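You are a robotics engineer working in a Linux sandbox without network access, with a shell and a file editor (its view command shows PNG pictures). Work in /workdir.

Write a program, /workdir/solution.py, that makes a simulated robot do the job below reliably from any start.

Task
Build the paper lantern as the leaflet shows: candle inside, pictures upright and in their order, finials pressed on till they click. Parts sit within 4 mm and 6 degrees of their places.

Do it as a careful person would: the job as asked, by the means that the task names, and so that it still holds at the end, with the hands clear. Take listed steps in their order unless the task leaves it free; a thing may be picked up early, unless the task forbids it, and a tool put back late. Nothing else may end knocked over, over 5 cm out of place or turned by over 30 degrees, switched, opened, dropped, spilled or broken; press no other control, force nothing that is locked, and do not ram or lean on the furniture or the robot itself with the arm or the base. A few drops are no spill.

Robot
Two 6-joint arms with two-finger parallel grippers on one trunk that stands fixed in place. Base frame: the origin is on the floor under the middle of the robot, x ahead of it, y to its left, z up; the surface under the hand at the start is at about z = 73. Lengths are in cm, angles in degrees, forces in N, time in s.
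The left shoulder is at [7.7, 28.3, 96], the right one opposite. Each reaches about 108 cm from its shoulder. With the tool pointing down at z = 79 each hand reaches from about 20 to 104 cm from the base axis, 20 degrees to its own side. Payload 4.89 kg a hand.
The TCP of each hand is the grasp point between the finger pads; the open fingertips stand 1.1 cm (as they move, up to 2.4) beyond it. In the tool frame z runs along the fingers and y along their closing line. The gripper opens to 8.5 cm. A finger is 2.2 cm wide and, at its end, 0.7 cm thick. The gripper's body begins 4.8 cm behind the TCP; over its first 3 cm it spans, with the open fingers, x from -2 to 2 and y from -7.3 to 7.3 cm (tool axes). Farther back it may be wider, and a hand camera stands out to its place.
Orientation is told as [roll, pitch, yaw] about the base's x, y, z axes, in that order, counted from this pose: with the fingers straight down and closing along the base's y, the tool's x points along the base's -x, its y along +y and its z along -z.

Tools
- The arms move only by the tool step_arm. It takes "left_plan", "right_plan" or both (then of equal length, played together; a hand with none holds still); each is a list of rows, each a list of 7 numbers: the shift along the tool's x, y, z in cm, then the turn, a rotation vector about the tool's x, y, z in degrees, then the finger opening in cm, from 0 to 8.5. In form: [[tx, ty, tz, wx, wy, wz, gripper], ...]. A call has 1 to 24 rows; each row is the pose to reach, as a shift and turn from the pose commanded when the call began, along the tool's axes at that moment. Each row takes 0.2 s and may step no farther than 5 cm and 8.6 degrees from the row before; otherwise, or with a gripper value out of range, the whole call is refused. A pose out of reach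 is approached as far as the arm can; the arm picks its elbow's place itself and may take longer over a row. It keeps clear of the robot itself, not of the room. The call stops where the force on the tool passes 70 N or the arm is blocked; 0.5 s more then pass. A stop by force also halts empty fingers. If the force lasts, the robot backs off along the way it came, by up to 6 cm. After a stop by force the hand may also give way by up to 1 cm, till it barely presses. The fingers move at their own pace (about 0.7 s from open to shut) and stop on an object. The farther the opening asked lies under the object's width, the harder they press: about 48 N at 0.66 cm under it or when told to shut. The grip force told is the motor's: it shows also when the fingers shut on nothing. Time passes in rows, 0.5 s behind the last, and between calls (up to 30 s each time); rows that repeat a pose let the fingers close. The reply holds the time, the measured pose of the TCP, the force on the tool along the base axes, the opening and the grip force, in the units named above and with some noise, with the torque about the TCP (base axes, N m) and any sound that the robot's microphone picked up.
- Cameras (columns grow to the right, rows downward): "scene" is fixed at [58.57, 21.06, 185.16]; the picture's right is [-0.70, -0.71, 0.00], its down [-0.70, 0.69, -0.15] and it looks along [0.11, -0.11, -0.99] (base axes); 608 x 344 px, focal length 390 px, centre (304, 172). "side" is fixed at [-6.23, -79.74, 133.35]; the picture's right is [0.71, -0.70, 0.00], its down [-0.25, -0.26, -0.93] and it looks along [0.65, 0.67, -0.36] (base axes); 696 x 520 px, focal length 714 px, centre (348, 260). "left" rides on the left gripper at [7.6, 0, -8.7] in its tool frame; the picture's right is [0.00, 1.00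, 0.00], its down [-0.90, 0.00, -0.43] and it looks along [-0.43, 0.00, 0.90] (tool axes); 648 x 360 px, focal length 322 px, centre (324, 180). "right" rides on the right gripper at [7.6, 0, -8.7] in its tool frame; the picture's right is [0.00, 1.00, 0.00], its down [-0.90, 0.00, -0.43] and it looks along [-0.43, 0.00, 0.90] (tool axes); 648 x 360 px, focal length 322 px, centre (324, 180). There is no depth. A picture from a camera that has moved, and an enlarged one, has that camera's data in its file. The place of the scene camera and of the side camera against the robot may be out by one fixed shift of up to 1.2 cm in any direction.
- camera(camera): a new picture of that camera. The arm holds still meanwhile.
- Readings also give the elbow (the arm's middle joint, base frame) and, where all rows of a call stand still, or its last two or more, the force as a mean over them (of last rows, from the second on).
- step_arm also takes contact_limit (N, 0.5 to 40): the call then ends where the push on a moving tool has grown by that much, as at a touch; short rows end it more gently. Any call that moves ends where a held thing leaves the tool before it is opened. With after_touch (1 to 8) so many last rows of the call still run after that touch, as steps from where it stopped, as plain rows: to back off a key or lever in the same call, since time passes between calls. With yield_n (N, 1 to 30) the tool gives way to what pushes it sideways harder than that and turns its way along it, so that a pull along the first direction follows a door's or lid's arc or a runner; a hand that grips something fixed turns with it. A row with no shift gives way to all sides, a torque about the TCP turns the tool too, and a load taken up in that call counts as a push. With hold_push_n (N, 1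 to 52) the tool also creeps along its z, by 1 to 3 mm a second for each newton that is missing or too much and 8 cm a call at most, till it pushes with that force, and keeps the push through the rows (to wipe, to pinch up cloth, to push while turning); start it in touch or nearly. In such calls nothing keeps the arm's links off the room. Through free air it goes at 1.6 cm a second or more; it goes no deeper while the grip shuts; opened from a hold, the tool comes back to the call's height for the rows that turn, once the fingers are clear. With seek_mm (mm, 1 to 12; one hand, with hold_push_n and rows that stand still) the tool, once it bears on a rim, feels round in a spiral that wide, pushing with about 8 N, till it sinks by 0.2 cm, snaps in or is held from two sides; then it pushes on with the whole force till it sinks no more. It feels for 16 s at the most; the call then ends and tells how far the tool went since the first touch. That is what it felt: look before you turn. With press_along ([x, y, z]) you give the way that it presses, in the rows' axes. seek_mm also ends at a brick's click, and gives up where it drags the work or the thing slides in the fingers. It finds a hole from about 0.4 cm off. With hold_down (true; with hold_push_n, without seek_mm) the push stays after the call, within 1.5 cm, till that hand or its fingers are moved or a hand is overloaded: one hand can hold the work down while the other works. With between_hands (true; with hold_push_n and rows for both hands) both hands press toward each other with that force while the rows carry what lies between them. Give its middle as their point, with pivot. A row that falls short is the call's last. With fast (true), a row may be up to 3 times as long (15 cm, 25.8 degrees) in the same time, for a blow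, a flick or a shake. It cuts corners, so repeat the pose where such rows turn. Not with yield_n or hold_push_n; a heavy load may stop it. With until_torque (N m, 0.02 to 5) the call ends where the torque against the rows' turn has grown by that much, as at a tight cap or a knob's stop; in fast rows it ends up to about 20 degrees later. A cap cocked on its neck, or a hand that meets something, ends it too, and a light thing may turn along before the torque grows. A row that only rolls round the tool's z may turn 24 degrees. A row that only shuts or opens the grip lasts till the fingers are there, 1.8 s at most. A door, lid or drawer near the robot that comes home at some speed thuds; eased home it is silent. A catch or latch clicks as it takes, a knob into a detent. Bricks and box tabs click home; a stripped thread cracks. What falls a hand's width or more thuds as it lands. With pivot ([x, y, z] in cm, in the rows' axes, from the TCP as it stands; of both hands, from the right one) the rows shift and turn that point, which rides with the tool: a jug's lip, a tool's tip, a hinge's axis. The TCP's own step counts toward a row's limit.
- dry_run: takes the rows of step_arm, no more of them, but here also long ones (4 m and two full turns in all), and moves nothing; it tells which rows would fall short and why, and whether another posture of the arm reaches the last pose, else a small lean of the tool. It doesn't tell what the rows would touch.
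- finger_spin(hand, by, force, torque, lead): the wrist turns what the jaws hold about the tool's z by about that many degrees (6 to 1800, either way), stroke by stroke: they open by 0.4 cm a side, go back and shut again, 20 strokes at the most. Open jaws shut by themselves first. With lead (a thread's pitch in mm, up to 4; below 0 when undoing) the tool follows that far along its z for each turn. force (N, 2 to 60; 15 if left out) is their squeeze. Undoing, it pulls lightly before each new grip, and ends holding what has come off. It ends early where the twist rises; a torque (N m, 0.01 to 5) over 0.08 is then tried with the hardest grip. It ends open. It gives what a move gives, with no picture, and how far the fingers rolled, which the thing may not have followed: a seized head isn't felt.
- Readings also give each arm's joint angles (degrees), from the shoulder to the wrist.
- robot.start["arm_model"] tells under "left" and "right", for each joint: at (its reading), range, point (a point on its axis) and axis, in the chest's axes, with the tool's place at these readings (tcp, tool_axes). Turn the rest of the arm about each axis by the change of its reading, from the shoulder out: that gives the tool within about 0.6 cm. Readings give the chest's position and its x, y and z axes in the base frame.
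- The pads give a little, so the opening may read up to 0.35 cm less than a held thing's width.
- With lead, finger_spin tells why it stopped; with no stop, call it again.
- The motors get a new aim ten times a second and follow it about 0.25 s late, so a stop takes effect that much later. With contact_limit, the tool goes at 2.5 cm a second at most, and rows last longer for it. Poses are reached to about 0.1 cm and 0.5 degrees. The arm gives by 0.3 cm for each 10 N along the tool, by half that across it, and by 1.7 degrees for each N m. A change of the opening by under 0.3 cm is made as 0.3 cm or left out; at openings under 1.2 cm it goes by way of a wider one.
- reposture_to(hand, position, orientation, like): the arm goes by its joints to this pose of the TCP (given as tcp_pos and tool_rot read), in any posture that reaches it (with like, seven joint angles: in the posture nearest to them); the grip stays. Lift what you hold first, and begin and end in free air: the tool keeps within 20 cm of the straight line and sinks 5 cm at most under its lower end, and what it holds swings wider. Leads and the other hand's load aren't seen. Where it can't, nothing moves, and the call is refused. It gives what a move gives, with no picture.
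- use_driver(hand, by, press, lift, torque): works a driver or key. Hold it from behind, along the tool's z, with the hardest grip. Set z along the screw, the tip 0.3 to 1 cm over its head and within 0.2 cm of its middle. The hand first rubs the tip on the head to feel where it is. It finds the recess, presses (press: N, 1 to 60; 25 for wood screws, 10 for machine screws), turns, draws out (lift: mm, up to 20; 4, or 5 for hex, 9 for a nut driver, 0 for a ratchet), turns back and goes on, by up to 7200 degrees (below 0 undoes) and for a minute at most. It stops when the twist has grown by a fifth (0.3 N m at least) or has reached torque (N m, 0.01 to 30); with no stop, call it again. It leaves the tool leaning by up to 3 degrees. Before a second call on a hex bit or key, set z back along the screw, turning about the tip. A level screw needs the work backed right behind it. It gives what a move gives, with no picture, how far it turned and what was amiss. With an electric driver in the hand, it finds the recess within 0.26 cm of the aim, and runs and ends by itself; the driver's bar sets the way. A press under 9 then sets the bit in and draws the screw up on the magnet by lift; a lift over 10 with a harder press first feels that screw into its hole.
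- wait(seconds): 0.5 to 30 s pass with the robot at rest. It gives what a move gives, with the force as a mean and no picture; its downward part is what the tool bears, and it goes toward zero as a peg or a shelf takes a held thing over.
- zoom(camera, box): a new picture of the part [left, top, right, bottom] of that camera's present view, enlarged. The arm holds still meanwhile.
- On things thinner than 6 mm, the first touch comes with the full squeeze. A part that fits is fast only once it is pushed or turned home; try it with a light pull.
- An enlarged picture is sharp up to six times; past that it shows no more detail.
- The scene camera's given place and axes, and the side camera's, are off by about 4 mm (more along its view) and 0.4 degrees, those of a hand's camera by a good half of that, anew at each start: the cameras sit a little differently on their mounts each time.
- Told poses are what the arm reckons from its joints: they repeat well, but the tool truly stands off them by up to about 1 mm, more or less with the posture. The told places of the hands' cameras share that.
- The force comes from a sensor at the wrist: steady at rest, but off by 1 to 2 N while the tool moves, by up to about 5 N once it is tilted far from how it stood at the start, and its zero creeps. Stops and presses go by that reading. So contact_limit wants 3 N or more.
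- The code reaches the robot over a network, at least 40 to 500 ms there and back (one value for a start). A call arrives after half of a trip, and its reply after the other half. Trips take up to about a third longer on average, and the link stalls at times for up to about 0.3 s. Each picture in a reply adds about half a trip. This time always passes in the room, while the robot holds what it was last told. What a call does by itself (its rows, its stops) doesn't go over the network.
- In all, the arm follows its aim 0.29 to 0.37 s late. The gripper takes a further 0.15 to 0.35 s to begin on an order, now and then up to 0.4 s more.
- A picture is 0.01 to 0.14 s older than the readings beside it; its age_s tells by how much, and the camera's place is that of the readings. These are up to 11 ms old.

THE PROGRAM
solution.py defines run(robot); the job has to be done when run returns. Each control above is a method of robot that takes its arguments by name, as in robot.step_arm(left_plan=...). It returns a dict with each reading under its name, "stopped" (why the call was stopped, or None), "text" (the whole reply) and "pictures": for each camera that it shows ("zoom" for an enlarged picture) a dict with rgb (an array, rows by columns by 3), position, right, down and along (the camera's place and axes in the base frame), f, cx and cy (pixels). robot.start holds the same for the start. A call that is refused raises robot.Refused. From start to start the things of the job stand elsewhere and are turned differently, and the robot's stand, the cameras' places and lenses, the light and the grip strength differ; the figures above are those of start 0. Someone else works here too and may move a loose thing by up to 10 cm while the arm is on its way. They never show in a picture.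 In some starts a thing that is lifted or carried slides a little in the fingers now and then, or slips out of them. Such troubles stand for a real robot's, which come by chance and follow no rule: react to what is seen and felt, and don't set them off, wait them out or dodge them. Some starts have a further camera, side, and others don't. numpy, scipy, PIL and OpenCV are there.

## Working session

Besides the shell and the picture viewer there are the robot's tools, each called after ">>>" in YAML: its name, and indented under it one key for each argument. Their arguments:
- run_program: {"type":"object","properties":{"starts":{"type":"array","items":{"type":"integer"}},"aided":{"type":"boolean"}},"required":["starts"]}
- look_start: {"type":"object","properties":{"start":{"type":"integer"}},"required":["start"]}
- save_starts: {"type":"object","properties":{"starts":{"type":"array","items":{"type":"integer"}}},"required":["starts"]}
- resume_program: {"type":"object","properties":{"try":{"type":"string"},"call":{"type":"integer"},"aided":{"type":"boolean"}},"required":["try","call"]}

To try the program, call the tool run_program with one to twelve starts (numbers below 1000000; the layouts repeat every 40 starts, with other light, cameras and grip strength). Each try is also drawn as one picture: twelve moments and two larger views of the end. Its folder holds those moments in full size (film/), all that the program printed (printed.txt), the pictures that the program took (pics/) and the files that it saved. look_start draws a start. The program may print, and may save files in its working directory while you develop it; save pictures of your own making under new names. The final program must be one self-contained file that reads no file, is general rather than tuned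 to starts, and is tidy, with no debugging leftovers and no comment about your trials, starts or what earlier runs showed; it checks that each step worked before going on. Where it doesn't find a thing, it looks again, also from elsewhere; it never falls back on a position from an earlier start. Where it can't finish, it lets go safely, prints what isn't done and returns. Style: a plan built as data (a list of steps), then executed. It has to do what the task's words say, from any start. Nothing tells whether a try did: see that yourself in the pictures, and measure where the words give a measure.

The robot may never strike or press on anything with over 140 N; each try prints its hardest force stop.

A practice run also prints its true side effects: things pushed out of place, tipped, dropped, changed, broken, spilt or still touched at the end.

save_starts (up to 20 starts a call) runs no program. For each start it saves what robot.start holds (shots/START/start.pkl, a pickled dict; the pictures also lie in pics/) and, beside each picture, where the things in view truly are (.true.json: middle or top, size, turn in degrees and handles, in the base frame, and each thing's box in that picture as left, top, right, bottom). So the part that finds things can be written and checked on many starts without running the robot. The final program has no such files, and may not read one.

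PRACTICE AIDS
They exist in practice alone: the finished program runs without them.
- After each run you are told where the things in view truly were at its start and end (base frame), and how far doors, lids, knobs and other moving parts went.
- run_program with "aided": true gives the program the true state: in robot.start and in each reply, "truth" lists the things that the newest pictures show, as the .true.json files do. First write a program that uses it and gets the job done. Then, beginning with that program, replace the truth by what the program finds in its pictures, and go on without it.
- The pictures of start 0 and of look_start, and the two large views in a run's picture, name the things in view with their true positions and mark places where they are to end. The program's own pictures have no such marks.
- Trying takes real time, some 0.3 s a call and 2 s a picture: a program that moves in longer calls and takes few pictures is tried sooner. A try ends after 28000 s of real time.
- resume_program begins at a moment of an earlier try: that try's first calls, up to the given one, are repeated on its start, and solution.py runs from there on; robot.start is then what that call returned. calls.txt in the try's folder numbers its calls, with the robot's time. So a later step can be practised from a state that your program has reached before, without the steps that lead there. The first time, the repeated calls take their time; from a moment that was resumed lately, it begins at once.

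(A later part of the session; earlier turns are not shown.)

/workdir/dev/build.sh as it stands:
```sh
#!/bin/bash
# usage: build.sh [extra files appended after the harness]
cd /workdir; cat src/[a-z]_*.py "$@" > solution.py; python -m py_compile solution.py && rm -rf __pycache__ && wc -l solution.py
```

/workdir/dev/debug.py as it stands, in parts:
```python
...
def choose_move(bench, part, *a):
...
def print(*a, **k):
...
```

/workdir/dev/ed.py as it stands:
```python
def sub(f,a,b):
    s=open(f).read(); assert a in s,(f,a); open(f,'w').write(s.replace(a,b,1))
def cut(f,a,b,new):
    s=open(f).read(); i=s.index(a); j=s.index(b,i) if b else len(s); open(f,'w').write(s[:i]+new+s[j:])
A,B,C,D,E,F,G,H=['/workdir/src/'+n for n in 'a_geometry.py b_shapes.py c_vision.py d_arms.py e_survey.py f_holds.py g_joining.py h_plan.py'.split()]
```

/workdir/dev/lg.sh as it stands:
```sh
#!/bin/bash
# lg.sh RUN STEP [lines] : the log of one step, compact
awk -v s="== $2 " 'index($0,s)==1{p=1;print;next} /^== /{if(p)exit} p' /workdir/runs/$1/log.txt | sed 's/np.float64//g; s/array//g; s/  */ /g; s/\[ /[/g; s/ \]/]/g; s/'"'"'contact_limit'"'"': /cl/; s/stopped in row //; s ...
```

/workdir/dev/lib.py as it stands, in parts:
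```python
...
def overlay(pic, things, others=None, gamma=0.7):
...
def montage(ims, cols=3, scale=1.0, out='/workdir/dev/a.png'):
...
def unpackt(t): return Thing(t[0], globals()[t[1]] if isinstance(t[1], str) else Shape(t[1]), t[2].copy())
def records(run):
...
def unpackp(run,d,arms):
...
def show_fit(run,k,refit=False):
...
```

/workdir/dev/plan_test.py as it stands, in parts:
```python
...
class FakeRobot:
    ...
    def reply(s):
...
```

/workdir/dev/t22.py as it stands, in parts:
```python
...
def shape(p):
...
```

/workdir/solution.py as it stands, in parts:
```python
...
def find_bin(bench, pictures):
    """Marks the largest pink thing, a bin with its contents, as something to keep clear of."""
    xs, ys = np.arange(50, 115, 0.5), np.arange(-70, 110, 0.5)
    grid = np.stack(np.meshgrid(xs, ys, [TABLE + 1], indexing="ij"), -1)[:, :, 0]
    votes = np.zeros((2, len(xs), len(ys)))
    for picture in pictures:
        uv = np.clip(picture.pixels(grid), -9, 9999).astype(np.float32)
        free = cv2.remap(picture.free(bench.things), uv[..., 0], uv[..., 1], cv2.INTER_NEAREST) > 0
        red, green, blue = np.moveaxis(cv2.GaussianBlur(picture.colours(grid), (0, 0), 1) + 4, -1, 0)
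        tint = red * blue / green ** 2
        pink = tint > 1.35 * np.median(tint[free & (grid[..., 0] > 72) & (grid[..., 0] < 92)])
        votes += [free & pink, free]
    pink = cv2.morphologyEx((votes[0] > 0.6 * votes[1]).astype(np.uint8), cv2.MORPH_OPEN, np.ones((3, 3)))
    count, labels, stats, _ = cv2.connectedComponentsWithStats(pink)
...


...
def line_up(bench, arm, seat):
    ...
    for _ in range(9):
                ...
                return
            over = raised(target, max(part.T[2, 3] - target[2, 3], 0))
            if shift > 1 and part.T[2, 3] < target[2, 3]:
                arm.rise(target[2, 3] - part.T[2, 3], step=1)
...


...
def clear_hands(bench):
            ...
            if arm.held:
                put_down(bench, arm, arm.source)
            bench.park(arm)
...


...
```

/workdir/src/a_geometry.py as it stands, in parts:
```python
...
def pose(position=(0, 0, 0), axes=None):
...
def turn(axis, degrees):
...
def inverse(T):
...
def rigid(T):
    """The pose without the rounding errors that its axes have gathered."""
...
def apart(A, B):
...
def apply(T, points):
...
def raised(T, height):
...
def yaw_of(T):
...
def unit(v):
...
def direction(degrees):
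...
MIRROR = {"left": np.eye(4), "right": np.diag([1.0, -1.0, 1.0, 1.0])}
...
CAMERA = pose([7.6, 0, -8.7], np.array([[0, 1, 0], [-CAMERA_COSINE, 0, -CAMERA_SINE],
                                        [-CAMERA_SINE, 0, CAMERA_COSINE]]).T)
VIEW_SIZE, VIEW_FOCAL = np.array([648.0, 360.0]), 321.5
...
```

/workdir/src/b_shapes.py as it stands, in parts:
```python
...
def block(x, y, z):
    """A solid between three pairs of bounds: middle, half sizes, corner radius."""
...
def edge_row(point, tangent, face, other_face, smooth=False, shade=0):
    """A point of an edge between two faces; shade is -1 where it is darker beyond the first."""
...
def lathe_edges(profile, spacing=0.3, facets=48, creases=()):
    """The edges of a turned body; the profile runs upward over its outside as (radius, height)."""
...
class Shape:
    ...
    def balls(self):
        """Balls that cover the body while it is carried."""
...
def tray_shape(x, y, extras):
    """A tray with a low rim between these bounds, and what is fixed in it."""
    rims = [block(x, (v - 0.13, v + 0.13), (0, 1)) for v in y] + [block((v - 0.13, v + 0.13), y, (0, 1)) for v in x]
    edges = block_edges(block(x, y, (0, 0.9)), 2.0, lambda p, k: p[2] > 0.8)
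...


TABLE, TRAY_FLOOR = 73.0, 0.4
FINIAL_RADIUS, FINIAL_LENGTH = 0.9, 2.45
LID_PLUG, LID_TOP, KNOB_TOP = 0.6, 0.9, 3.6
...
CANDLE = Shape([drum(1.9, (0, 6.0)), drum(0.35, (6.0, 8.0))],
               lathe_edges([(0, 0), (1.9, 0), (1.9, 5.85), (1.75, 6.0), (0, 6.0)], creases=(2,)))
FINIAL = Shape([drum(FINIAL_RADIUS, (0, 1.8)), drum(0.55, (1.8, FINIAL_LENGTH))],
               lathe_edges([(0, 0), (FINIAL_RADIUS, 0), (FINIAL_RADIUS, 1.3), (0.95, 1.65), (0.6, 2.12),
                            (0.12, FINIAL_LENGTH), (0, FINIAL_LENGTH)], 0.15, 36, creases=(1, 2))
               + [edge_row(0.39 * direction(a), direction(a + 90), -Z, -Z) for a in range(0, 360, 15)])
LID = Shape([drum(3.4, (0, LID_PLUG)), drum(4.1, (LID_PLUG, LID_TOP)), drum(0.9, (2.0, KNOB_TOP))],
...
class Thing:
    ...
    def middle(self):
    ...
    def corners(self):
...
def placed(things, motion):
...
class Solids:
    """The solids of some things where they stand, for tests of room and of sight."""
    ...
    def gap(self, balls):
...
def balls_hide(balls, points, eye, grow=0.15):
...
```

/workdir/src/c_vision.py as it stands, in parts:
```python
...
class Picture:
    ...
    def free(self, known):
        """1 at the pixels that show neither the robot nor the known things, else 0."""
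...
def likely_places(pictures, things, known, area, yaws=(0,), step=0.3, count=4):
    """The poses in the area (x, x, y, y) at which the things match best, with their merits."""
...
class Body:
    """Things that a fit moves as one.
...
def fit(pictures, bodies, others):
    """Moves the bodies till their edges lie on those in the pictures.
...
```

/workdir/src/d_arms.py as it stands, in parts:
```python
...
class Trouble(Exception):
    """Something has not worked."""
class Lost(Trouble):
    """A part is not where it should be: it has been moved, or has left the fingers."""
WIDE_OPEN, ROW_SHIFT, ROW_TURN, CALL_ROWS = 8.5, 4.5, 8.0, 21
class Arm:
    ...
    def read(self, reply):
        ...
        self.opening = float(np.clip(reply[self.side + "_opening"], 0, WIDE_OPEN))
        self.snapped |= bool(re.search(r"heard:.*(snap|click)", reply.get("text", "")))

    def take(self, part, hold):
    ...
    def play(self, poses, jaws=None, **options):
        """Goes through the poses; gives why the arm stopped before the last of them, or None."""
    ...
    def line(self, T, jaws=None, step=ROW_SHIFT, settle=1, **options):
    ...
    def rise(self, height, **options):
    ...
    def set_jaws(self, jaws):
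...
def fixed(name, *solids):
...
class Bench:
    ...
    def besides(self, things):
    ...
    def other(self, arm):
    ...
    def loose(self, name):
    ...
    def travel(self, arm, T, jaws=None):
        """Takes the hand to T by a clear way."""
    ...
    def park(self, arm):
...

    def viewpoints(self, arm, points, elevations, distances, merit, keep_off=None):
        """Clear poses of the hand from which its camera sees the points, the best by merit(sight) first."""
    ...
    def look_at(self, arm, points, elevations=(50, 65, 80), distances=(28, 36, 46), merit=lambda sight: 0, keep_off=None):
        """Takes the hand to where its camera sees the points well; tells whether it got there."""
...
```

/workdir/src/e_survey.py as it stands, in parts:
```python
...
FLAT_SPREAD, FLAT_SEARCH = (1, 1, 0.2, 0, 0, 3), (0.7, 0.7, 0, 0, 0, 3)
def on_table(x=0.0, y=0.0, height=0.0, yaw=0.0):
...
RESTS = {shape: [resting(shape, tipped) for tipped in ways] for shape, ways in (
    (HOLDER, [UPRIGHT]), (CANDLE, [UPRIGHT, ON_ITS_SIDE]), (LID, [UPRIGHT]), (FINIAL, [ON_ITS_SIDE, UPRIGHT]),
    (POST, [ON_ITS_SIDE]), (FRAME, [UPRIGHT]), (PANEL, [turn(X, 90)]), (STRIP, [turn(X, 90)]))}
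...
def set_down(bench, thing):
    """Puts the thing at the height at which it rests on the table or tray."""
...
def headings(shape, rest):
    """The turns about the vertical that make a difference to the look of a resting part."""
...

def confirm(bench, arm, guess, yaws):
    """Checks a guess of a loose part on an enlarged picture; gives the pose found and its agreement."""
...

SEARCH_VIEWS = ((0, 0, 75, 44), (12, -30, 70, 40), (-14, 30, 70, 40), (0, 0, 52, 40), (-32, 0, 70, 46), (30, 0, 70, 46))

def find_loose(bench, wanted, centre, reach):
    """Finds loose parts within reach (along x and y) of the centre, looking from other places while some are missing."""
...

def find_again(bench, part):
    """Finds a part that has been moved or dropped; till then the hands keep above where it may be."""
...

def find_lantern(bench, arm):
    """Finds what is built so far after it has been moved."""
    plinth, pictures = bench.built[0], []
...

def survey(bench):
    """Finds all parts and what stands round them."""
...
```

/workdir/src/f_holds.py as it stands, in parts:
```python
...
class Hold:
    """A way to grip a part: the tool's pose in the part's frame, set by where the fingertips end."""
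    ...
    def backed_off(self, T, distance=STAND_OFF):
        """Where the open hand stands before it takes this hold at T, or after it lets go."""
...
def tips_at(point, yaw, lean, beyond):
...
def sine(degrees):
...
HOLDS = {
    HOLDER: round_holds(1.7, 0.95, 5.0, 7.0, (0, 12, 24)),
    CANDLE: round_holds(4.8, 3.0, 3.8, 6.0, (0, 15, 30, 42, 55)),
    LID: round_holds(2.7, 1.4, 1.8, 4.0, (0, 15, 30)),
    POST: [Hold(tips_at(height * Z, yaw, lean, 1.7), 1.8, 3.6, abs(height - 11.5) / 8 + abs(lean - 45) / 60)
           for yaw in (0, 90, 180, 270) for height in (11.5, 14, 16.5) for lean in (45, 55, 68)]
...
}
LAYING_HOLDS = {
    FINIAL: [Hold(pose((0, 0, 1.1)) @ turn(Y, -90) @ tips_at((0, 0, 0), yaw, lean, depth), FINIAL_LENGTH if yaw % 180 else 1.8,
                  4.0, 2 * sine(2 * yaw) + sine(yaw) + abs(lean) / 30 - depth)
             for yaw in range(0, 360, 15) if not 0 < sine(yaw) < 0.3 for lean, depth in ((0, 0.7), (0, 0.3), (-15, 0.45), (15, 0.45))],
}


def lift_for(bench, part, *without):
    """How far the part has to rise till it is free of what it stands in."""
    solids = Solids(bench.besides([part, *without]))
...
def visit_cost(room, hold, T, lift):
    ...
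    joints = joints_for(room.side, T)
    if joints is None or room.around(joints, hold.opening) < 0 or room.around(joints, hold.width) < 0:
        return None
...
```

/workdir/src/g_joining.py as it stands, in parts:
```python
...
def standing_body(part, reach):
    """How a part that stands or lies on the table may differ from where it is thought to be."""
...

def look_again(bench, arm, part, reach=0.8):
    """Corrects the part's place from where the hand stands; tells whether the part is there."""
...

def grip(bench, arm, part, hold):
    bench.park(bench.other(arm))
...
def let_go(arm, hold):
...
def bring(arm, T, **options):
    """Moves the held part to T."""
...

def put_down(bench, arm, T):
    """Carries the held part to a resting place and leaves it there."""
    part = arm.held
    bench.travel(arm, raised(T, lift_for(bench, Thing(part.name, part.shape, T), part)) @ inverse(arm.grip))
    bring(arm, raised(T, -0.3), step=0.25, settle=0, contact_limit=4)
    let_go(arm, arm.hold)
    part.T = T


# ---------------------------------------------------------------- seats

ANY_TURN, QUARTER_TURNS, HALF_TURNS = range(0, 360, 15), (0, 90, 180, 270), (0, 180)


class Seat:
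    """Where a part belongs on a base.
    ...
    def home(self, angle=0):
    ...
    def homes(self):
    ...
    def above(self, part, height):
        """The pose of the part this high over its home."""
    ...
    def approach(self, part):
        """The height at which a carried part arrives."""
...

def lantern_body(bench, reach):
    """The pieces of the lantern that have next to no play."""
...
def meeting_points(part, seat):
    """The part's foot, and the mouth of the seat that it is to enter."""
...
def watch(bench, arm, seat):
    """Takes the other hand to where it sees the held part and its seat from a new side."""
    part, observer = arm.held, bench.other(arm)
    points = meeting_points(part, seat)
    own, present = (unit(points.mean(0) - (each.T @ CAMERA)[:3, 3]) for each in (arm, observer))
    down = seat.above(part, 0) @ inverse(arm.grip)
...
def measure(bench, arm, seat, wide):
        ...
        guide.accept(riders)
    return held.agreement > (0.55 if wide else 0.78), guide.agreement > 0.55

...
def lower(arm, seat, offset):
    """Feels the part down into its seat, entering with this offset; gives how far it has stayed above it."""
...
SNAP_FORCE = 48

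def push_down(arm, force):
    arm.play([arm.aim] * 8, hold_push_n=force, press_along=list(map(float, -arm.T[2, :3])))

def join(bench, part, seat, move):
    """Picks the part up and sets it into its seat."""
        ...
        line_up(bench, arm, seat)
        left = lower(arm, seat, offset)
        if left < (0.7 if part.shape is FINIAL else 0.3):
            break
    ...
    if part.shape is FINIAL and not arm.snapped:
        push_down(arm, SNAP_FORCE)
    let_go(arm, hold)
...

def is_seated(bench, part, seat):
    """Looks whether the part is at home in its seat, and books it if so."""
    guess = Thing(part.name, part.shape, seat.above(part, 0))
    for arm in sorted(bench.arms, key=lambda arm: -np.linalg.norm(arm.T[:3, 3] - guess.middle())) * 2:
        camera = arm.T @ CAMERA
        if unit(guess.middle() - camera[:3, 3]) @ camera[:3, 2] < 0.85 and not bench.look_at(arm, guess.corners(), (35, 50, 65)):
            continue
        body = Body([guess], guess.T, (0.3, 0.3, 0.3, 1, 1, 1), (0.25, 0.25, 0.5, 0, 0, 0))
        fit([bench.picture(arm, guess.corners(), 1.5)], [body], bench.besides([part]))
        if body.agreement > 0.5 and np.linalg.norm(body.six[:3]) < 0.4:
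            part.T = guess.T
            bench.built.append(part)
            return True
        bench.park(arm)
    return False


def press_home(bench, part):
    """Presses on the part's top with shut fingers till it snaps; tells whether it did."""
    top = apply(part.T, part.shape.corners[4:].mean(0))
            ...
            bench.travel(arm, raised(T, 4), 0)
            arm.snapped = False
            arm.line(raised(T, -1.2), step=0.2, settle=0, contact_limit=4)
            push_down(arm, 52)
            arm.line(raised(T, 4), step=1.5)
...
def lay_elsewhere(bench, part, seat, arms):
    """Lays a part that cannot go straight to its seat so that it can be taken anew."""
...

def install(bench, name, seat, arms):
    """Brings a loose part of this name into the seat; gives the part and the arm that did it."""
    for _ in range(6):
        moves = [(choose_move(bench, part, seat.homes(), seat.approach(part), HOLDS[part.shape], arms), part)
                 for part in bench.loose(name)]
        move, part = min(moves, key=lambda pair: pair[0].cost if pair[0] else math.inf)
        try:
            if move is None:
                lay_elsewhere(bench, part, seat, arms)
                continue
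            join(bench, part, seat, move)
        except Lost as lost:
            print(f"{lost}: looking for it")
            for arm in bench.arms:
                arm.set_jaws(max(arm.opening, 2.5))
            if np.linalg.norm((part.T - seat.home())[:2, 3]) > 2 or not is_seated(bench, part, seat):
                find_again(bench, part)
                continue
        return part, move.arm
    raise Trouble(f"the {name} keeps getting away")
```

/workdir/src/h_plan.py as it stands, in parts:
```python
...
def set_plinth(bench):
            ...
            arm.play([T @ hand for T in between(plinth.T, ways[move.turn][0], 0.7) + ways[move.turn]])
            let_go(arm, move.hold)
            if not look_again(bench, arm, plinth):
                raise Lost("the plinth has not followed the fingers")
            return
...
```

```bash
cd /workdir && cat > /tmp/e.py <<'E'
exec(open('dev/ed.py').read())
sub(B,"FINIAL_RADIUS, FINIAL_LENGTH = 0.9, 2.45","FINIAL_RADIUS, FINIAL_LENGTH = 0.9, 2.4")
cut(B,"               lathe_edges([(0, 0), (FINIAL_RADIUS, 0)","               + [edge_row(0.39",'''               lathe_edges([(0, 0), (0.82, 0), (FINIAL_RADIUS, 0.08), (FINIAL_RADIUS, 1.18), (0.95, 1.58), (0.64, 2.06),
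                            (0.12, FINIAL_LENGTH), (0, FINIAL_LENGTH)], 0.15, 36, creases=(1, 3))
''')
sub(B,"rims = [block(x, (v - 0.13, v + 0.13), (0, 1)) for v in y] + [block((v - 0.13, v + 0.13), y, (0, 1)) for v in x]","rims = [block(x, (v - 0.4, v + 0.4), (0, 1)) for v in y] + [block((v - 0.4, v + 0.4), y, (0, 1)) for v in x]")
E
python /tmp/e.py; dev/lg.sh 016_start48 0 200 140 | grep -A60 "likely.*sought" | grep -v "sought 0.[3-6]" | tail -42; dev/lg.sh 016_start44 4 40 170
```

```text
 fit11 [14] sought 0.92 [-0.12 -0.03 0. 0. 0. 0.]
 likely sought [12] (74.2,48.5,0):0.22 (74.2,51.9,0):0.19 0.1s
 likely sought [12] (75.6,35.9,60):0.40 (94.0,24.7,150):0.40 (95.0,29.1,-120):0.40 (75.2,42.1,-90):0.38 (75.0,51.1,0):0.24 0.9s
 fit12 [15] sought 0.90 [0.04 -0.06 -0. 0. 0. -0.34]
 fit21 [16] sought 0.89 [0.38 -0.14 -0.01 0. 0. 8.67]
 fit24 [17] sought 0.97 [-0.12 -0.06 -0.03 0. 0. -6.62]
 fit30 [18] sought 1.00 [0.01 -0.2 -0.03 0. 0. 10.77]
 fit33 [18] sought 0.74 [-0.09 0.27 -0. 0. 0. 11.27]
 fit35 [18] sought 0.70 [-0.51 0.22 0.01 0. 0. -12.47]
 #37 l n=5 g=8.5 -> [82.93,41.38,102.54] [0.2,-4.5,-30.2] o=8.52 F=[-0.1,-0.6,0.5] 
 likely sought [12,19] (74.3,48.5,0):0.21 (74.1,51.7,0):0.18 0.4s
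 likely sought [12,19] (103.1,30.3,-96):0.25 (103.1,23.9,-96):0.24 9.1s
 #39 l n=9 g=8.5 -> [82.91,9.93,102.58] [0.1,-4.5,30.0] o=8.52 F=[1.0,-0.3,0.1] 
 likely sought [19,20] (74.3,48.5,0):0.25 (104.1,30.7,0):0.15 0.4s
 likely sought [19,20] (74.1,50.5,96):0.24 (71.7,44.1,168):0.23 10.0s
 #41 l n=6 g=8.5 -> [73.39,26.7,99.37] [-0.4,-22.5,0.1] o=8.52 F=[1.8,0.1,1.6] 
 likely sought [20,21] (74.3,48.5,0):0.29 (84.9,21.1,0):0.17 0.5s
 likely sought [20,21] (86.7,22.3,36):0.28 (71.7,43.9,168):0.20 10.8s
 #43 l n=10 g=8.5 -> [50.03,48.0,113.01] [0.0,0.0,-0.1] o=8.52 F=[0.4,-0.5,-0.1] 
 #44 r n=15 g=8.5 -> [80.19,-5.32,108.15] [-0.2,-4.3,-0.2] o=8.52 F=[-0.1,-0.4,-0.3] 
 likely sought [21,22] (84.9,21.3,0):0.19 (74.3,48.5,0):0.17 0.4s
 likely sought [21,22] (86.7,22.3,24):0.28 (77.3,55.1,72):0.24 10.4s
 #46 r n=15 g=8.5 -> [50.07,-48.1,112.95] [0.2,0.0,0.1] o=8.52 F=[0.2,-0.3,-0.3] 
 #47 l n=9 g=8.5 -> [80.16,56.64,108.11] [0.0,-4.6,0.0] o=8.52 F=[0.3,-0.6,0.4] 
 likely sought [22,23] (74.3,48.5,0):0.36 (77.7,49.9,0):0.13 0.5s
 likely sought [22,23] (74.1,47.7,-36):0.22 (101.7,-31.1,0):0.21 11.1s
Traceback (most recent call last):
 File "solution.py",line 2042,in g
 try: step(bench,*args)
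 ~~~~^^^^^^^^^^^^^^
 File "solution.py",line 1310,in survey
 find_loose(bench,[Thing(name,shape,None) for name,shape in small],
 ~~~~~~~~~~^^^^^^^^^^^^^^^^^^^^^^^^^^^^^^^^^^^^^^^^^^^^^^^^^^^^^^^^^^^^
 File "solution.py",line 1259,in find_loose
 raise Trouble("not found: " + ",".join(part.name for part in wanted))
<run_path>.Trouble: not found: candle

 !! stopped at 'find the parts': not found: candle
 !! not done: find the parts,set the plinth within reach,holder into the ring,candle into the holder,post 1,post 2,post 3,post 4,bamboo pane
 #50 l n=9 g=8.5 -> [49.95,48.01,112.97] [0.1,-0.2,0.0] o=8.52 F=[0.6,-0.4,0.6] 
== 4 post 1 call 102 t=212 real=366
 move post ((0.18),'left',([-0.49,0. ,11.99,0. ,-45. ,0.]),0) 0.1s
 move post ((0.21),'left',([-0.49,0. ,11.99,0. ,-45. ,0.]),0) 0.1s
 move post ((0.24),'left',([-0.49,0. ,11.99,0. ,-45. ,0.]),0) 0.1s
 move post ((0.27),'left',([-0.49,0. ,11.99,0. ,-45. ,0.]),0) 0.1s
 #103 r n=14 g=8.5 -> [50.1,-47.97,113.12] [-0.3,0.0,0.1] o=8.5 F=[-0.2,0.2,0.8] 
 #104 l n=11 g=6.1 -> [91.24,37.43,90.03] [-0.1,-44.9,-1.2] o=5.98 F=[0.2,-1.5,0.6] 
 fit50 [42] post 0.91 [0.02 0.05 0.01 0.01 0.49 0.02]
 #106 l n=3 g=3.6 -> [91.35,37.45,90.06] [-0.2,-44.4,-1.1] o=3.6 F=[-0.3,-1.4,0.3] 
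 #107 l n=18 g=3.6 {cl7} -> [95.95,37.36,85.38] [-0.2,-44.4,-1.1] o=3.6 F=[0.2,-1.4,0.4] 
 fit51 [43] post 0.99 [-0.07 0. -0.01 -0.03 0.26 -0.06]
 #109 l n=2 g=0.0 -> [95.95,37.37,85.4] [-0.2,-44.4,-1.1] o=1.78 F=[0.0,-1.0,0.5] 
 #110 l n=17 g=0.0 {cl15} -> [95.99,37.36,92.94] [-0.2,-44.4,-1.1] o=1.78 F=[0.5,-1.1,-0.6] 
 #111 l n=11 g=0.0 -> [78.13,2.53,93.24] [-0.5,-45.6,-10.3] o=1.78 F=[0.7,-1.3,-0.6] 
 #112 r n=15 g=8.5 -> [78.71,-10.15,90.93] [-0.1,-52.5,90.1] o=8.5 F=[-1.9,0.1,2.5] 
 fit52 [44,45,46] post 0.92 [0.09 0.03 -0.08 0.05 -0.78 -0.11] | plinth 0.94 [0.11 -0.37 0.08 0. 0. 0.2]
 #116 l n=10 g=0.0 {cl6} -> [78.31,2.13,88.5] [-0.7,-45.0,-10.1] o=1.78 F=[0.5,-1.3,0.0] 
 fit53 [47,48] post 1.00 [-0.01 0.02 -0.15 0.09 0.05 -0.12] | plinth 0.97 [-0.15 0.37 -0.05 0. 0. 0.01]
 #119 l n=1 g=0.0 {cl6} -> [78.38,2.46,88.39] [0.0,-44.9,-10.6] o=1.78 F=[0.5,-0.8,0.0] 
 fit54 [49,50] post 1.00 [0.02 0.01 0.12 0. -0.02 -0.08] | plinth 0.81 [0.13 -0.28 0.07 0. 0. -0.04]
 #122 l n=1 g=0.0 {cl6} -> [78.33,2.12,88.56] [0.0,-44.9,-10.6] o=1.78 F=[0.3,-1.4,-0.3] 
 fit55 [51,52] post 1.00 [-0.01 0. -0.03 -0.06 0.05 -0.05] | plinth 0.85 [-0.01 -0.09 0.04 0. 0. -0.01]
 hover 2 calls [0.02 -0.04 -0.05 0.06 -0.08 0.04]
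 #127 l n=12 g=0.0 {cl8} -> [78.33,2.02,87.92] [0.0,-45.0,-10.6] o=1.78 F=[-0.1,-0.5,7.5] 
 #128 l n=2 g=0.0 {cl10} -> [78.32,2.01,87.91] [0.0,-44.9,-10.6] o=1.78 F=[1.1,-0.9,0.9] 2 (left hand): the force on the tool changed 
 lower post left 1.64 (0,0,0)
 #129 l n=3 g=0.0 -> [78.29,2.03,88.51] [0.0,-44.9,-10.6] o=1.78 F=[0.0,-1.1,-0.6] 
 fit56 [53,54,55] post 0.96 [-0. -0. -0.01 -0.04 0.11 -0.03] | plinth 0.89 [-0. -0.04 0.03 0. 0. -0.02]
 hover 4 calls [-0.04 -0.03 0.41 -0.57 0.33 0.09]
 #137 l n=18 g=0.0 {cl8} -> [78.37,2.14,87.89] [-1.0,-44.7,-10.4] o=1.78 F=[0.5,-1.2,1.0] 18 (left hand): the force on the tool changed 
 lower post left 1.60 (0,0,0)
 #138 l n=3 g=0.0 -> [78.39,2.15,88.56] [-0.9,-44.7,-10.5] o=1.78 F=[0.2,-0.9,0.1] 
 fit57 [56,57,58] post 0.96 [0. -0. 0.01 0.1 0.02 0.11] | plinth 0.89 [0.03 -0. 0.03 0. 0. 0.02]
 hover 1 calls [-0. 0.02 0. 0.07 -0.05 -0.05]
 #143 l n=13 g=0.0 {cl8} -> [78.3,2.13,87.9] [0.0,-45.1,-10.6] o=1.78 F=[-0.4,-0.7,7.5] 
 #144 l n=2 g=0.0 {cl10} -> [78.34,2.05,87.89] [0.0,-45.0,-10.6] o=1.78 F=[0.4,-1.0,0.4] 2 (left hand): the force on the tool changed 
 lower post left 1.56 (0,0.08,0)
 #145 l n=3 g=0.0 -> [78.4,2.16,88.57] [0.0,-45.0,-10.6] o=1.78 F=[0.3,-1.4,0.0] 
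 fit58 [59,60,61] post 0.95 [-0.01 0. -0.02 -0.04 0.51 0.06] | plinth 0.89 [-0.03 -0.01 0.01 0. 0. -0.02]
 hover 1 calls [0.04 -0.02 0.37 -0.13 -0.15 -0.03]
```

```bash
cd /workdir && cat > dev/t20.py <<'E'
exec(open('dev/lib.py').read())
run='016_start48'
r=[x for x in records(run) if x.get('likely')][-2]
pics=[unpackp(run,d,{}) for d in r['pics']]
known=[unpackt(t) for t in r['known']]
b=[t for t in known if t.name=='bin'][0]; print(b.shape.solids)
print(Solids(known).gap(np.array([[74.3,48.5,74.6,0]])))
ims=[]
for p in pics:
    im=overlay(p,[Thing('c',CANDLE,on_table(74.3,48.5))]); im=(im*(0.6+0.4*p.free(known)[...,None])).astype(np.uint8); ims.append(im)
ims+=show_fit('016_start44',52)[:2]+show_fit('016_start44',55)
montage(ims,3)
E
python dev/t20.py
```

```text
[[94.25 74.25 77.4  20.75 21.25  4.4   0.  ]
 [94.25 75.25 79.   17.75 20.25  6.    0.  ]]
4.127923955329442
```

View /workdir/dev/a.png

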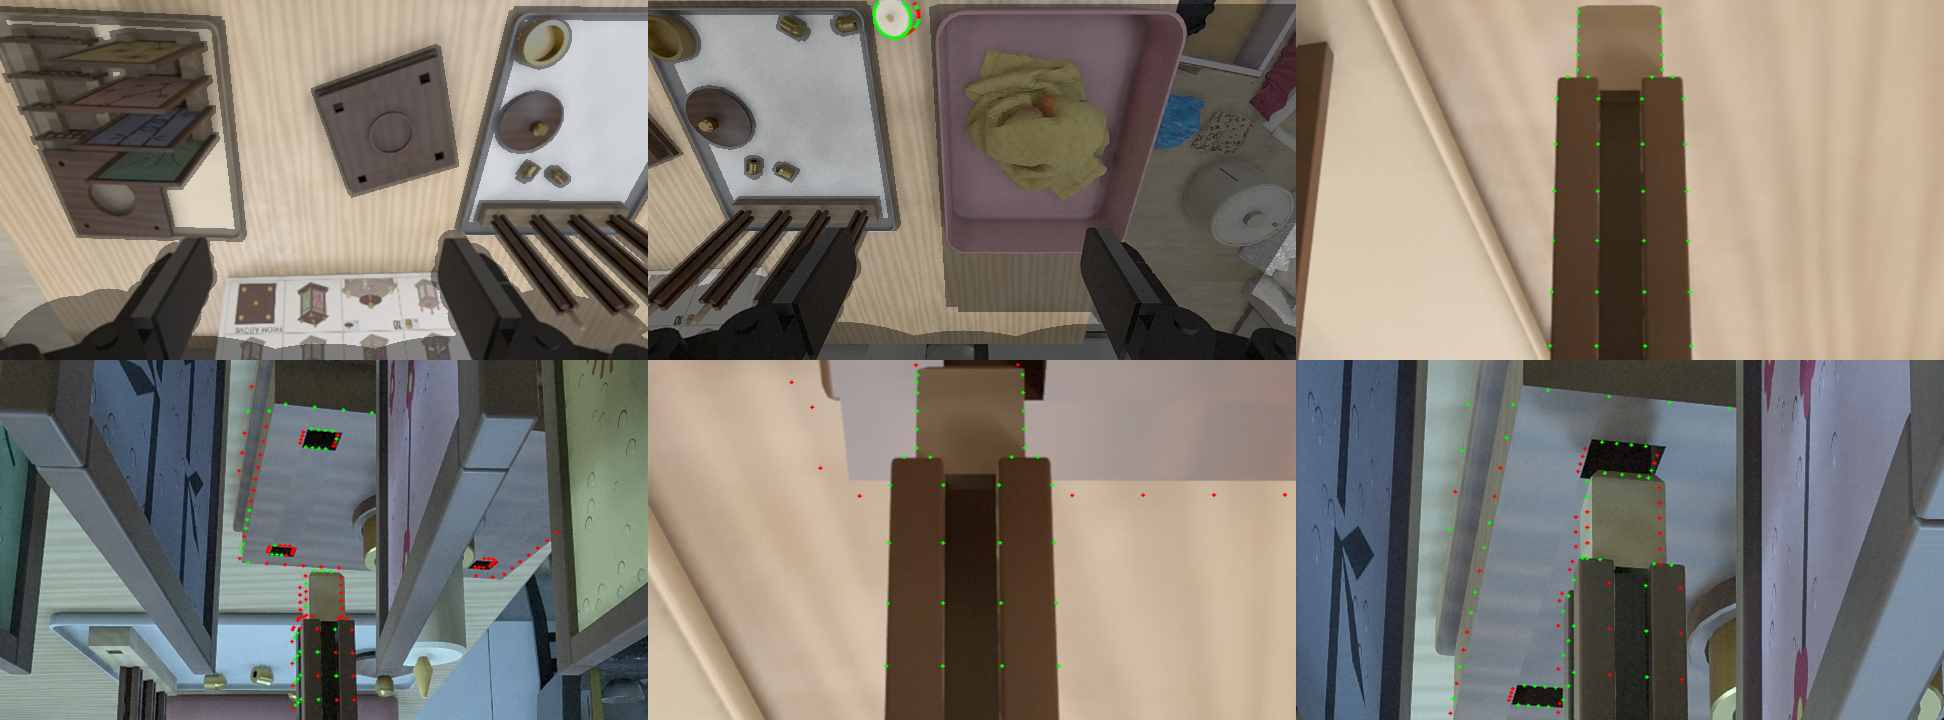

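```bash
cd /workdir && cat > /tmp/e.py <<'E'
exec(open('dev/ed.py').read())
# arm: force, sounds
sub(D,'''        self.snapped |= bool(re.search(r"heard:.*(snap|click)", reply.get("text", "")))
''','''        self.push = reply[self.side + "_wrist_force"][2]
        for sound in re.findall(r"\\w+", " ".join(re.findall(r"heard:(.*)", reply.get("text", "")))):
            self.snapped = {"snap": True, "click": True, "pop": False}.get(sound, self.snapped)
''')
sub(D,'''    def viewpoints(self''','''    def sees(self, arm, points):
        """Whether the points are in this hand's picture where it stands, and not behind the robot."""
        camera = arm.T @ CAMERA
        seen = apply(inverse(camera), points)
        inside = np.all(VIEW_FOCAL * np.abs(seen[:, :2]) < (VIEW_SIZE / 2 - 8) * seen[:, 2:])
        return inside and balls_hide(np.vstack([each.balls() for each in self.arms]), points, camera[:3, 3]).mean() < 0.3

    def viewpoints(self''')
# survey
cut(E,"def confirm(","SEARCH_VIEWS =",'''def best_turned(picture, part, others, angles, spread, search):
    """Fits the part from each of these turns about the vertical; gives the body with the most support."""
    frame = pose(part.middle())
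    bodies = [Body(placed([part], frame @ turn(Z, angle) @ inverse(frame)), frame, spread, search) for angle in angles]
    for body in bodies:
        fit([picture], [body], others)
    return max(bodies, key=lambda body: body.support)


def confirm(bench, arm, guess, yaws):
    """Checks a guess of a loose part on an enlarged picture; gives the pose found, or None."""
    set_down(bench, guess)
    if not (bench.sees(arm, guess.corners()) or bench.look_at(arm, guess.corners())):
        return None
    twist = 0 if len(yaws) == 1 else min(yaws[1] - yaws[0], 20)
    angles = range(0, 360, 30 if guess.shape is FINIAL else 180) if twist else (0,)
    best = best_turned(bench.picture(arm, guess.corners(), 2.0), guess, bench.things, angles,
                       (1, 1, 0.1, 0, 0, twist), (0.9, 0.9, 0, 0, 0, twist))
    return rigid(best.placed()[0].T) if best.agreement > 0.68 and best.support > 11 else None


def pick_out(bench, arm, pictures, wanted, area, rest_count):
    """Books those of the wanted parts that the newest pictures show in the area, and strikes them off."""
    for shape in dict.fromkeys(part.shape for part in wanted):
        for rest in RESTS[shape][:rest_count]:
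            alike, yaws = [part for part in wanted if part.shape is shape], headings(shape, rest)
            model = [Thing("sought", shape, on_table(height=TRAY_FLOOR / 2) @ rest)]
            for place, merit in likely_places(pictures[-2:], model, bench.things, area, yaws, 0.2, len(alike) + 1) if alike else ():
                guess = placed(model, place)[0]
                room = Solids(bench.things).gap(np.array([[*guess.middle()[:2], TABLE + 1.6, 0]]))
                T = confirm(bench, arm, guess, yaws) if alike and merit > 0.12 and room > 0.5 else None
                if T is not None:
                    alike[-1].T = T
                    bench.things.append(alike[-1])
                    wanted.remove(alike.pop())


''')
cut(E,"def find_again(","def survey(",'''def find_again(bench, part, last_rest):
    """Finds a part that has been moved or dropped; till then the hands keep above where it may be."""
    x, y, _ = part.middle()
    tall = min(part.shape.corners[:, 2].max(), 9)
    part.T = last_rest
    bench.bounds.append(fixed("unknown place", block((x - 14, x + 14), (y - 14, y + 14), (0, TABLE + tall))))
    try:
        if np.linalg.norm(part.middle()[:2] - (x, y)) < 5:
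            for arm in sorted(bench.arms, key=lambda arm: -MIRROR[arm.side][1, 1] * y):
                if bench.look_at(arm, part.corners()):
                    if look_again(bench, arm, part, 1.5, 0.72):
                        return
                    break
        bench.things.remove(part)
        find_loose(bench, [part], (x, y), (13, 13))
    finally:
        bench.bounds.pop()


def find_lantern(bench, arm):
    """Finds what is built so far after it has been moved; tells whether it did."""
    plinth, pictures = bench.built[0], []
    x, y, _ = plinth.T[:3, 3]
    for elevations in ((55, 65), (40, 48), (72, 80)):
        if bench.look_at(arm, plinth.corners(), elevations, (46, 54)):
            pictures.append(bench.picture(arm))
            around = bench.besides(bench.built)
            model = placed(lantern_body(bench, 0).things, pose((-x, -y, 0)))
            for place, _ in likely_places(pictures, model, around, (x - 12, x + 12, y - 12, y + 12), np.arange(-45, 45, 3), 0.3, 2):
                motion = place @ pose((-x, -y, 0))
                body = Body(placed(model, place), motion @ plinth.T, FLAT_SPREAD, FLAT_SEARCH)
                fit([bench.picture(arm, np.vstack([thing.corners() for thing in body.things]), 1.5)], [body], around)
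                if body.agreement > 0.6:
                    for thing in bench.built:
                        thing.T = rigid(body.motion() @ motion @ thing.T)
                    return True
    return False


''')
# holds
sub(F,'''    if joints is None or room.around(joints, hold.opening) < 0 or room.around(joints, hold.width) < 0:''',
 '''    if joints is None or any(room.around(joints, opening) < 0 for opening in np.linspace(hold.opening, hold.width, 3)):''')
cut(F,"LAYING_HOLDS = {","def lift_for",'''LAYING_HOLDS = {
    FINIAL: [Hold(pose((0, 0, 1.1)) @ turn(Y, -90) @ tips_at((0, 0, 0), yaw, lean, depth) @ pose(aside * X),
                  FINIAL_LENGTH if yaw % 180 else 1.8, 4.0, 2 * sine(2 * yaw) + sine(yaw) + abs(lean) / 30 + abs(aside) - depth)
             for yaw in range(0, 360, 15) if not 0 < sine(yaw) < 0.3
             for lean, depth, aside in ((0, 0.7, 0), (0, 0.3, 0), (-15, 0.45, 0), (15, 0.45, 0), (0, 0.5, -0.7), (0, 0.5, 0.7))],
}


''')
# joining
cut(G,"def look_again(","def grip(",'''def look_again(bench, arm, part, reach=0.8, enough=0.5):
    """Corrects the part's place from where the hand stands; tells whether the part is there."""
    picture, others, body = bench.picture(arm, part.corners(), 1.5), bench.besides([part]), standing_body(part, reach)
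    if part.shape is FINIAL and body.spread[5]:
        body = best_turned(picture, part, others, (0, 180), body.spread, body.search)
    else:
        fit([picture], [body], others)
    if body.agreement > enough:
        part.T = rigid(body.placed()[0].T)
    return body.agreement > enough


def reach_for(bench, arm, part, hold):
    """Brings the open hand round the part, with a look on the way and one on arrival."""
    planned = part.T
    for _ in range(3):
        T = part.T @ hold.T
        bench.travel(arm, hold.backed_off(T), min(WIDE_OPEN, hold.opening + 2.5))
        if not look_again(bench, arm, part) or apart(planned, part.T)[1] > 25:
            raise Lost(f"the {part.name} is not as it was")
        if apart(T, part.T @ hold.T)[0] < 0.6:
            break
    T = part.T @ hold.T
    arm.line(hold.backed_off(T), hold.opening, settle=2)
    arm.line(T, step=0.4, contact_limit=7)
    if apart(arm.T, T)[0] > 0.35 or not look_again(bench, arm, part) or apart(T, part.T @ hold.T)[0] > 1.5:
        arm.line(hold.backed_off(T), step=1.5)
        raise Lost(f"the {part.name} is not between the fingers")
    if apart(T, part.T @ hold.T)[0] > 0.4:
        arm.line(part.T @ hold.T, step=0.3, contact_limit=5)


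''')
cut(G,"def put_down(","# ---------------------------------------------------------------- seats",'''def put_down(bench, arm, T):
    """Carries the held part to a resting place and leaves it there; where it meets a rim, it feels round."""
    part = arm.held
    bench.travel(arm, raised(T, lift_for(bench, Thing(part.name, part.shape, T), part)) @ inverse(arm.grip))
    for shift in [0 * X] + [size * direction(yaw_of(T) + angle) for size in (0.15, 0.3) for angle in (90, 270, 0, 180)]:
        bring(arm, raised(pose(shift) @ T, part.T[2, 3] - T[2, 3]), settle=0)
        bring(arm, raised(pose(shift) @ T, -0.3), step=0.25, settle=0, contact_limit=4)
        if part.T[2, 3] < T[2, 3] + 0.6:
            break
        arm.rise(0.6)
    let_go(arm, arm.hold)
    part.T = T


''')
sub(G,'''def lantern_body(''','''def level_lantern(bench):
    """Books the lantern as standing flat on the table."""
    plinth = bench.built[0]
    motion = on_table(*plinth.T[:2, 3], yaw=yaw_of(plinth.T)) @ inverse(plinth.T)
    for thing in bench.built:
        thing.T = rigid(motion @ thing.T)


def lantern_body(''')
sub(G,'''    points = meeting_points(part, seat)
    own, present =''','''    around = [seat.above(part, seat.entry)[:3, 3] + 4 * direction(angle) for angle in range(0, 360, 60)]
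    points = np.vstack([meeting_points(part, seat), around])
    own, present =''')
sub(G,'''    part, observer = arm.held, bench.other(arm)
    points = meeting_points(part, seat)
    pictures =''','''    level_lantern(bench)
    part, observer = arm.held, bench.other(arm)
    points = meeting_points(part, seat)
    pictures =''')
sub(G,"return held.agreement > (0.55 if wide else 0.78)","return held.agreement > (0.62 if wide else 0.78)")
cut(G,"def push_down(","def join(",'''def push_down(arm, force, idle):
    """Presses straight down, then rises till the wrist reads its idle force again."""
    arm.play([arm.aim] * 8, hold_push_n=force, press_along=list(map(float, -arm.T[2, :3])))
    for _ in range(14):
        if arm.push < idle + 2:
            break
        arm.rise(0.06 + 0.02 * (arm.push - idle), settle=0)
    arm.aim = arm.T


''')
sub(G,'''        left = lower(arm, seat, offset)
        if left < (0.7 if''','''        idle, left = arm.push, lower(arm, seat, offset)
        if left < (0.5 if''')
sub(G,"push_down(arm, SNAP_FORCE)","push_down(arm, SNAP_FORCE, idle)")
cut(G,"def is_seated(","def press_home",'''def is_seated(bench, part, seat):
    """Looks whether the part is at home in its seat, and books it if so."""
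    for count, arm in enumerate(sorted(bench.arms, key=lambda arm: -np.linalg.norm(arm.T[:3, 3] - part.middle())) * 2):
        if count == 2:
            find_lantern(bench, arm)
        guess, camera = Thing(part.name, part.shape, seat.above(part, 0)), arm.T @ CAMERA
        if unit(guess.middle() - camera[:3, 3]) @ camera[:3, 2] < 0.85 and not bench.look_at(arm, guess.corners(), (35, 50, 65)):
            continue
        body = Body([guess], guess.T, (0.3, 0.3, 0.3, 1, 1, 1), (0.25, 0.25, 0.5, 0, 0, 0))
        fit([bench.picture(arm, guess.corners(), 1.5)], [body], bench.besides([part]))
        if body.agreement > 0.5 and np.linalg.norm(body.six[:3]) < 0.4:
            part.T = guess.T
            bench.built.append(part)
            return True
        bench.park(arm)
    return False


''')
sub(G,'''            arm.snapped = False
            arm.line(raised(T, -1.2), step=0.2, settle=0, contact_limit=4)
            push_down(arm, 52)''','''            arm.snapped, idle = False, arm.push
            arm.line(raised(T, -1.2), step=0.2, settle=0, contact_limit=4)
            push_down(arm, 52, idle)''')
cut(G,"def install(",None,'''def install(bench, name, seat, arms):
    """Brings a loose part of this name into the seat; gives the part and the arm that did it."""
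    holds = list(HOLDS[bench.loose(name)[0].shape])
    for _ in range(9):
        moves = [(choose_move(bench, part, seat.homes(), seat.approach(part), holds, arms), part) for part in bench.loose(name)]
        move, part = min(moves, key=lambda pair: pair[0].cost if pair[0] else math.inf)
        rest = part.T
        try:
            if move is None:
                lay_elsewhere(bench, part, seat, arms)
                continue
            join(bench, part, seat, move)
        except Lost as lost:
            print(f"{lost}: looking for it")
            for arm in bench.arms:
                arm.set_jaws(max(arm.opening, 2.5))
            if np.linalg.norm((part.T - seat.home())[:2, 3]) > 2 or not is_seated(bench, part, seat):
                find_again(bench, part, part.T if apart(part.T, rest)[0] < 1.5 else rest)
                continue
        except Trouble as trouble:
            if move is None or len(holds) + 2 <= len(HOLDS[part.shape]):
                raise
            print(f"{trouble}: trying another hold")
            holds.remove(move.hold)
            if move.arm.held:
                put_down(bench, move.arm, move.arm.source)
            continue
        return part, move.arm
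    raise Trouble(f"the {name} keeps getting away")
''')
sub(H,'''            let_go(arm, move.hold)
''','''            let_go(arm, move.hold)
            level_lantern(bench)
''')
sub(H,'''            find_lantern(bench, arm)
''','''            level_lantern(bench)
            if not find_lantern(bench, arm):
                raise Trouble("the plinth was not found") from lost
''')
E
python /tmp/e.py && grep -n "travel(arm, raised(T, lift_for" src/g_joining.py; dev/lg.sh 016_start44 4 400 170 | tail -32
```

```text
81:    bench.travel(arm, raised(T, lift_for(bench, Thing(part.name, part.shape, T), part)) @ inverse(arm.grip))
 #200 l n=1 g=0.0 {cl6} -> [78.33,1.87,88.96] [0.3,-45.7,-10.8] o=1.78 F=[0.2,-1.3,0.1] 
 fit68 [84,85] post 0.97 [0. 0. -0.01 -0.01 -0.01 -0.02] | plinth 0.87 [-0. -0.02 0.01 0. 0. -0.]
 #203 l n=1 g=0.0 {cl6} -> [78.33,1.87,88.96] [0.3,-45.7,-10.8] o=1.78 F=[0.3,-1.4,-0.2] 
 fit69 [86,87] post 0.99 [-0. -0. -0. 0.04 0.02 0.04] | plinth 0.87 [-0. 0. 0. 0. 0. -0.]
 #206 l n=1 g=0.0 {cl6} -> [78.33,1.87,88.96] [0.3,-45.7,-10.8] o=1.78 F=[0.1,-1.2,0.3] 
 fit70 [88,89] post 1.00 [0. 0. -0. 0.02 -0.01 0.01] | plinth 0.86 [0. -0.01 0. 0. 0. 0.]
 #209 l n=1 g=0.0 {cl6} -> [78.33,1.87,88.96] [0.3,-45.7,-10.8] o=1.78 F=[0.2,-1.3,-0.2] 
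Traceback (most recent call last):
 File "solution.py",line 2042,in g
 try: step(bench,*args)
 ~~~~^^^^^^^^^^^^^^
 File "solution.py",line 1884,in fit_post
 install(bench,"post",Seat(bench.built[0],free_corner(bench,DECK - TENON),QUARTER_TURNS,TENON),bench.arms)
 ~~~~~~~^^^^^^^^^^^^^^^^^^^^^^^^^^^^^^^^^^^^^^^^^^^^^^^^^^^^^^^^^^^^^^^^^^^^^^^^^^^^^^^^^^^^^^^^^^^^^^^^^^^^^^^^^
 File "solution.py",line 1779,in install
 join(bench,part,seat,move)
 ~~~~^^^^^^^^^^^^^^^^^^^^^^^^^
 File "solution.py",line 1688,in join
 line_up(bench,arm,seat)
 ~~~~~~~^^^^^^^^^^^^^^^^^^
 File "solution.py",line 1635,in line_up
 raise Trouble(f"the {part.name} could not be lined up with its seat")
<run_path>.Trouble: the post could not be lined up with its seat

 !! stopped at 'post 1': the post could not be lined up with its seat
 !! not done: post 1,post 2,post 3,post 4,bamboo panel,chrysanthemum panel,orchid panel,plum panel,lattice strip 1,lattice strip 2,lattice strip 3,lattice strip 4,top fra
 #210 r n=15 g=8.5 -> [50.01,-48.05,112.94] [0.3,0.2,0.0] o=8.5 F=[0.2,-0.2,0.6] 
 !! while clearing the left hand: the left hand has no clear way
 #211 l n=21 g=0.0 {cl4} -> [78.32,1.82,87.86] [0.3,-45.8,-10.8] o=1.78 F=[0.0,-1.8,1.5] 5 (left hand): the force on the tool changed 
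 #212 l n=2 g=3.6 -> [78.32,1.83,87.87] [0.1,-45.3,-10.6] o=3.6 F=[0.0,-1.6,0.8] 
 #213 l n=5 g=3.6 -> [73.74,2.68,92.42] [0.1,-45.3,-10.6] o=3.6 F=[0.8,-1.1,0.4] 
 #214 l n=17 g=3.6 {cl8} -> [73.84,2.64,100.4] [0.1,-45.3,-10.6] o=3.6 F=[0.5,-1.4,0.3] 
```

```bash
cd /workdir && grep -h -A1 "Warning" runs/016_*/printed.txt | sort | uniq -c | head; grep -l "Warning" runs/016_*/printed.txt; grep -B3 -A3 Warning runs/016_start71/printed.txt | cut -c1-200 | head -20
```

```text
      2   ret = ret.dtype.type(ret / rcount)
      2   return _methods._mean(a, axis=axis, dtype=dtype,
      1 --
      2 
numpy/_core/_methods.py:144: RuntimeWarning: invalid value encountered in divide
      2 
numpy/_core/fromnumeric.py:3860: RuntimeWarning: Mean of empty slice.
runs/016_start42/printed.txt
runs/016_start71/printed.txt
numpy/_core/fromnumeric.py:3860: RuntimeWarning: Mean of empty slice.
  return _methods._mean(a, axis=axis, dtype=dtype,
numpy/_core/_methods.py:144: RuntimeWarning: invalid value encountered in divide
  ret = ret.dtype.type(ret / rcount)
the bamboo panel is not between the fingers: looking for it
stopped at 'bamboo panel': not found: bamboo panel
```

```bash
cd /workdir && cat > /tmp/e.py <<'E'
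exec(open('dev/ed.py').read())
sub(E,'''        pink = tint > 1.35 * np.median(tint[free & (grid[..., 0] > 72) & (grid[..., 0] < 92)])
        votes += [free & pink, free]''','''        plain = tint[free & (grid[..., 0] > 72) & (grid[..., 0] < 92)]
        if len(plain):
            votes += [free & (tint > 1.35 * np.median(plain)), free]''')
sub(G,'''            over = raised(target, max(part.T[2, 3] - target[2, 3], 0))
''','''            over, arm.aim = raised(target, max(part.T[2, 3] - target[2, 3], 0)), arm.T
''')
sub(G,'''# ---------------------------------------------------------------- seats''','''def put_back(bench, arm):
    """Lifts the held part clear, and returns it to where it was taken from."""
    arm.rise(lift_for(bench, arm.held), step=0.5, contact_limit=8)
    put_down(bench, arm, arm.source)


# ---------------------------------------------------------------- seats''')
sub(G,"put_down(bench, move.arm, move.arm.source)","put_back(bench, move.arm)")
sub(G,"part.T if apart(part.T, rest)[0] < 1.5 else rest)","rest if part.T[2, 3] > rest[2, 3] + 0.3 else part.T)")
sub(H,"put_down(bench, arm, arm.source)","put_back(bench, arm)")
E
python /tmp/e.py && dev/build.sh dev/debug.py && python -m pyflakes solution.py 2>/dev/null | head; ls runs/016_start53/; python dev/plan_test.py runs/016_start53/state16.pkl 2>&1 | tail -12
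```

```text
2124 solution.py
calls.txt
film
film.png
fits.pkl
log.txt
pics
printed.txt
solution.py
state0.pkl
state1.pkl
state10.pkl
state11.pkl
state12.pkl
state13.pkl
state14.pkl
state15.pkl
state16.pkl
state17.pkl
state2.pkl
state3.pkl
state4.pkl
state5.pkl
state6.pkl
state7.pkl
state8.pkl
state9.pkl
016_start53 [74.34 16.77 -4.13] r0.8 l1.2 l1.1 LAY(5s) l1.3 LAY(5s) l1.3 l0.2 248s cpu 17s
```

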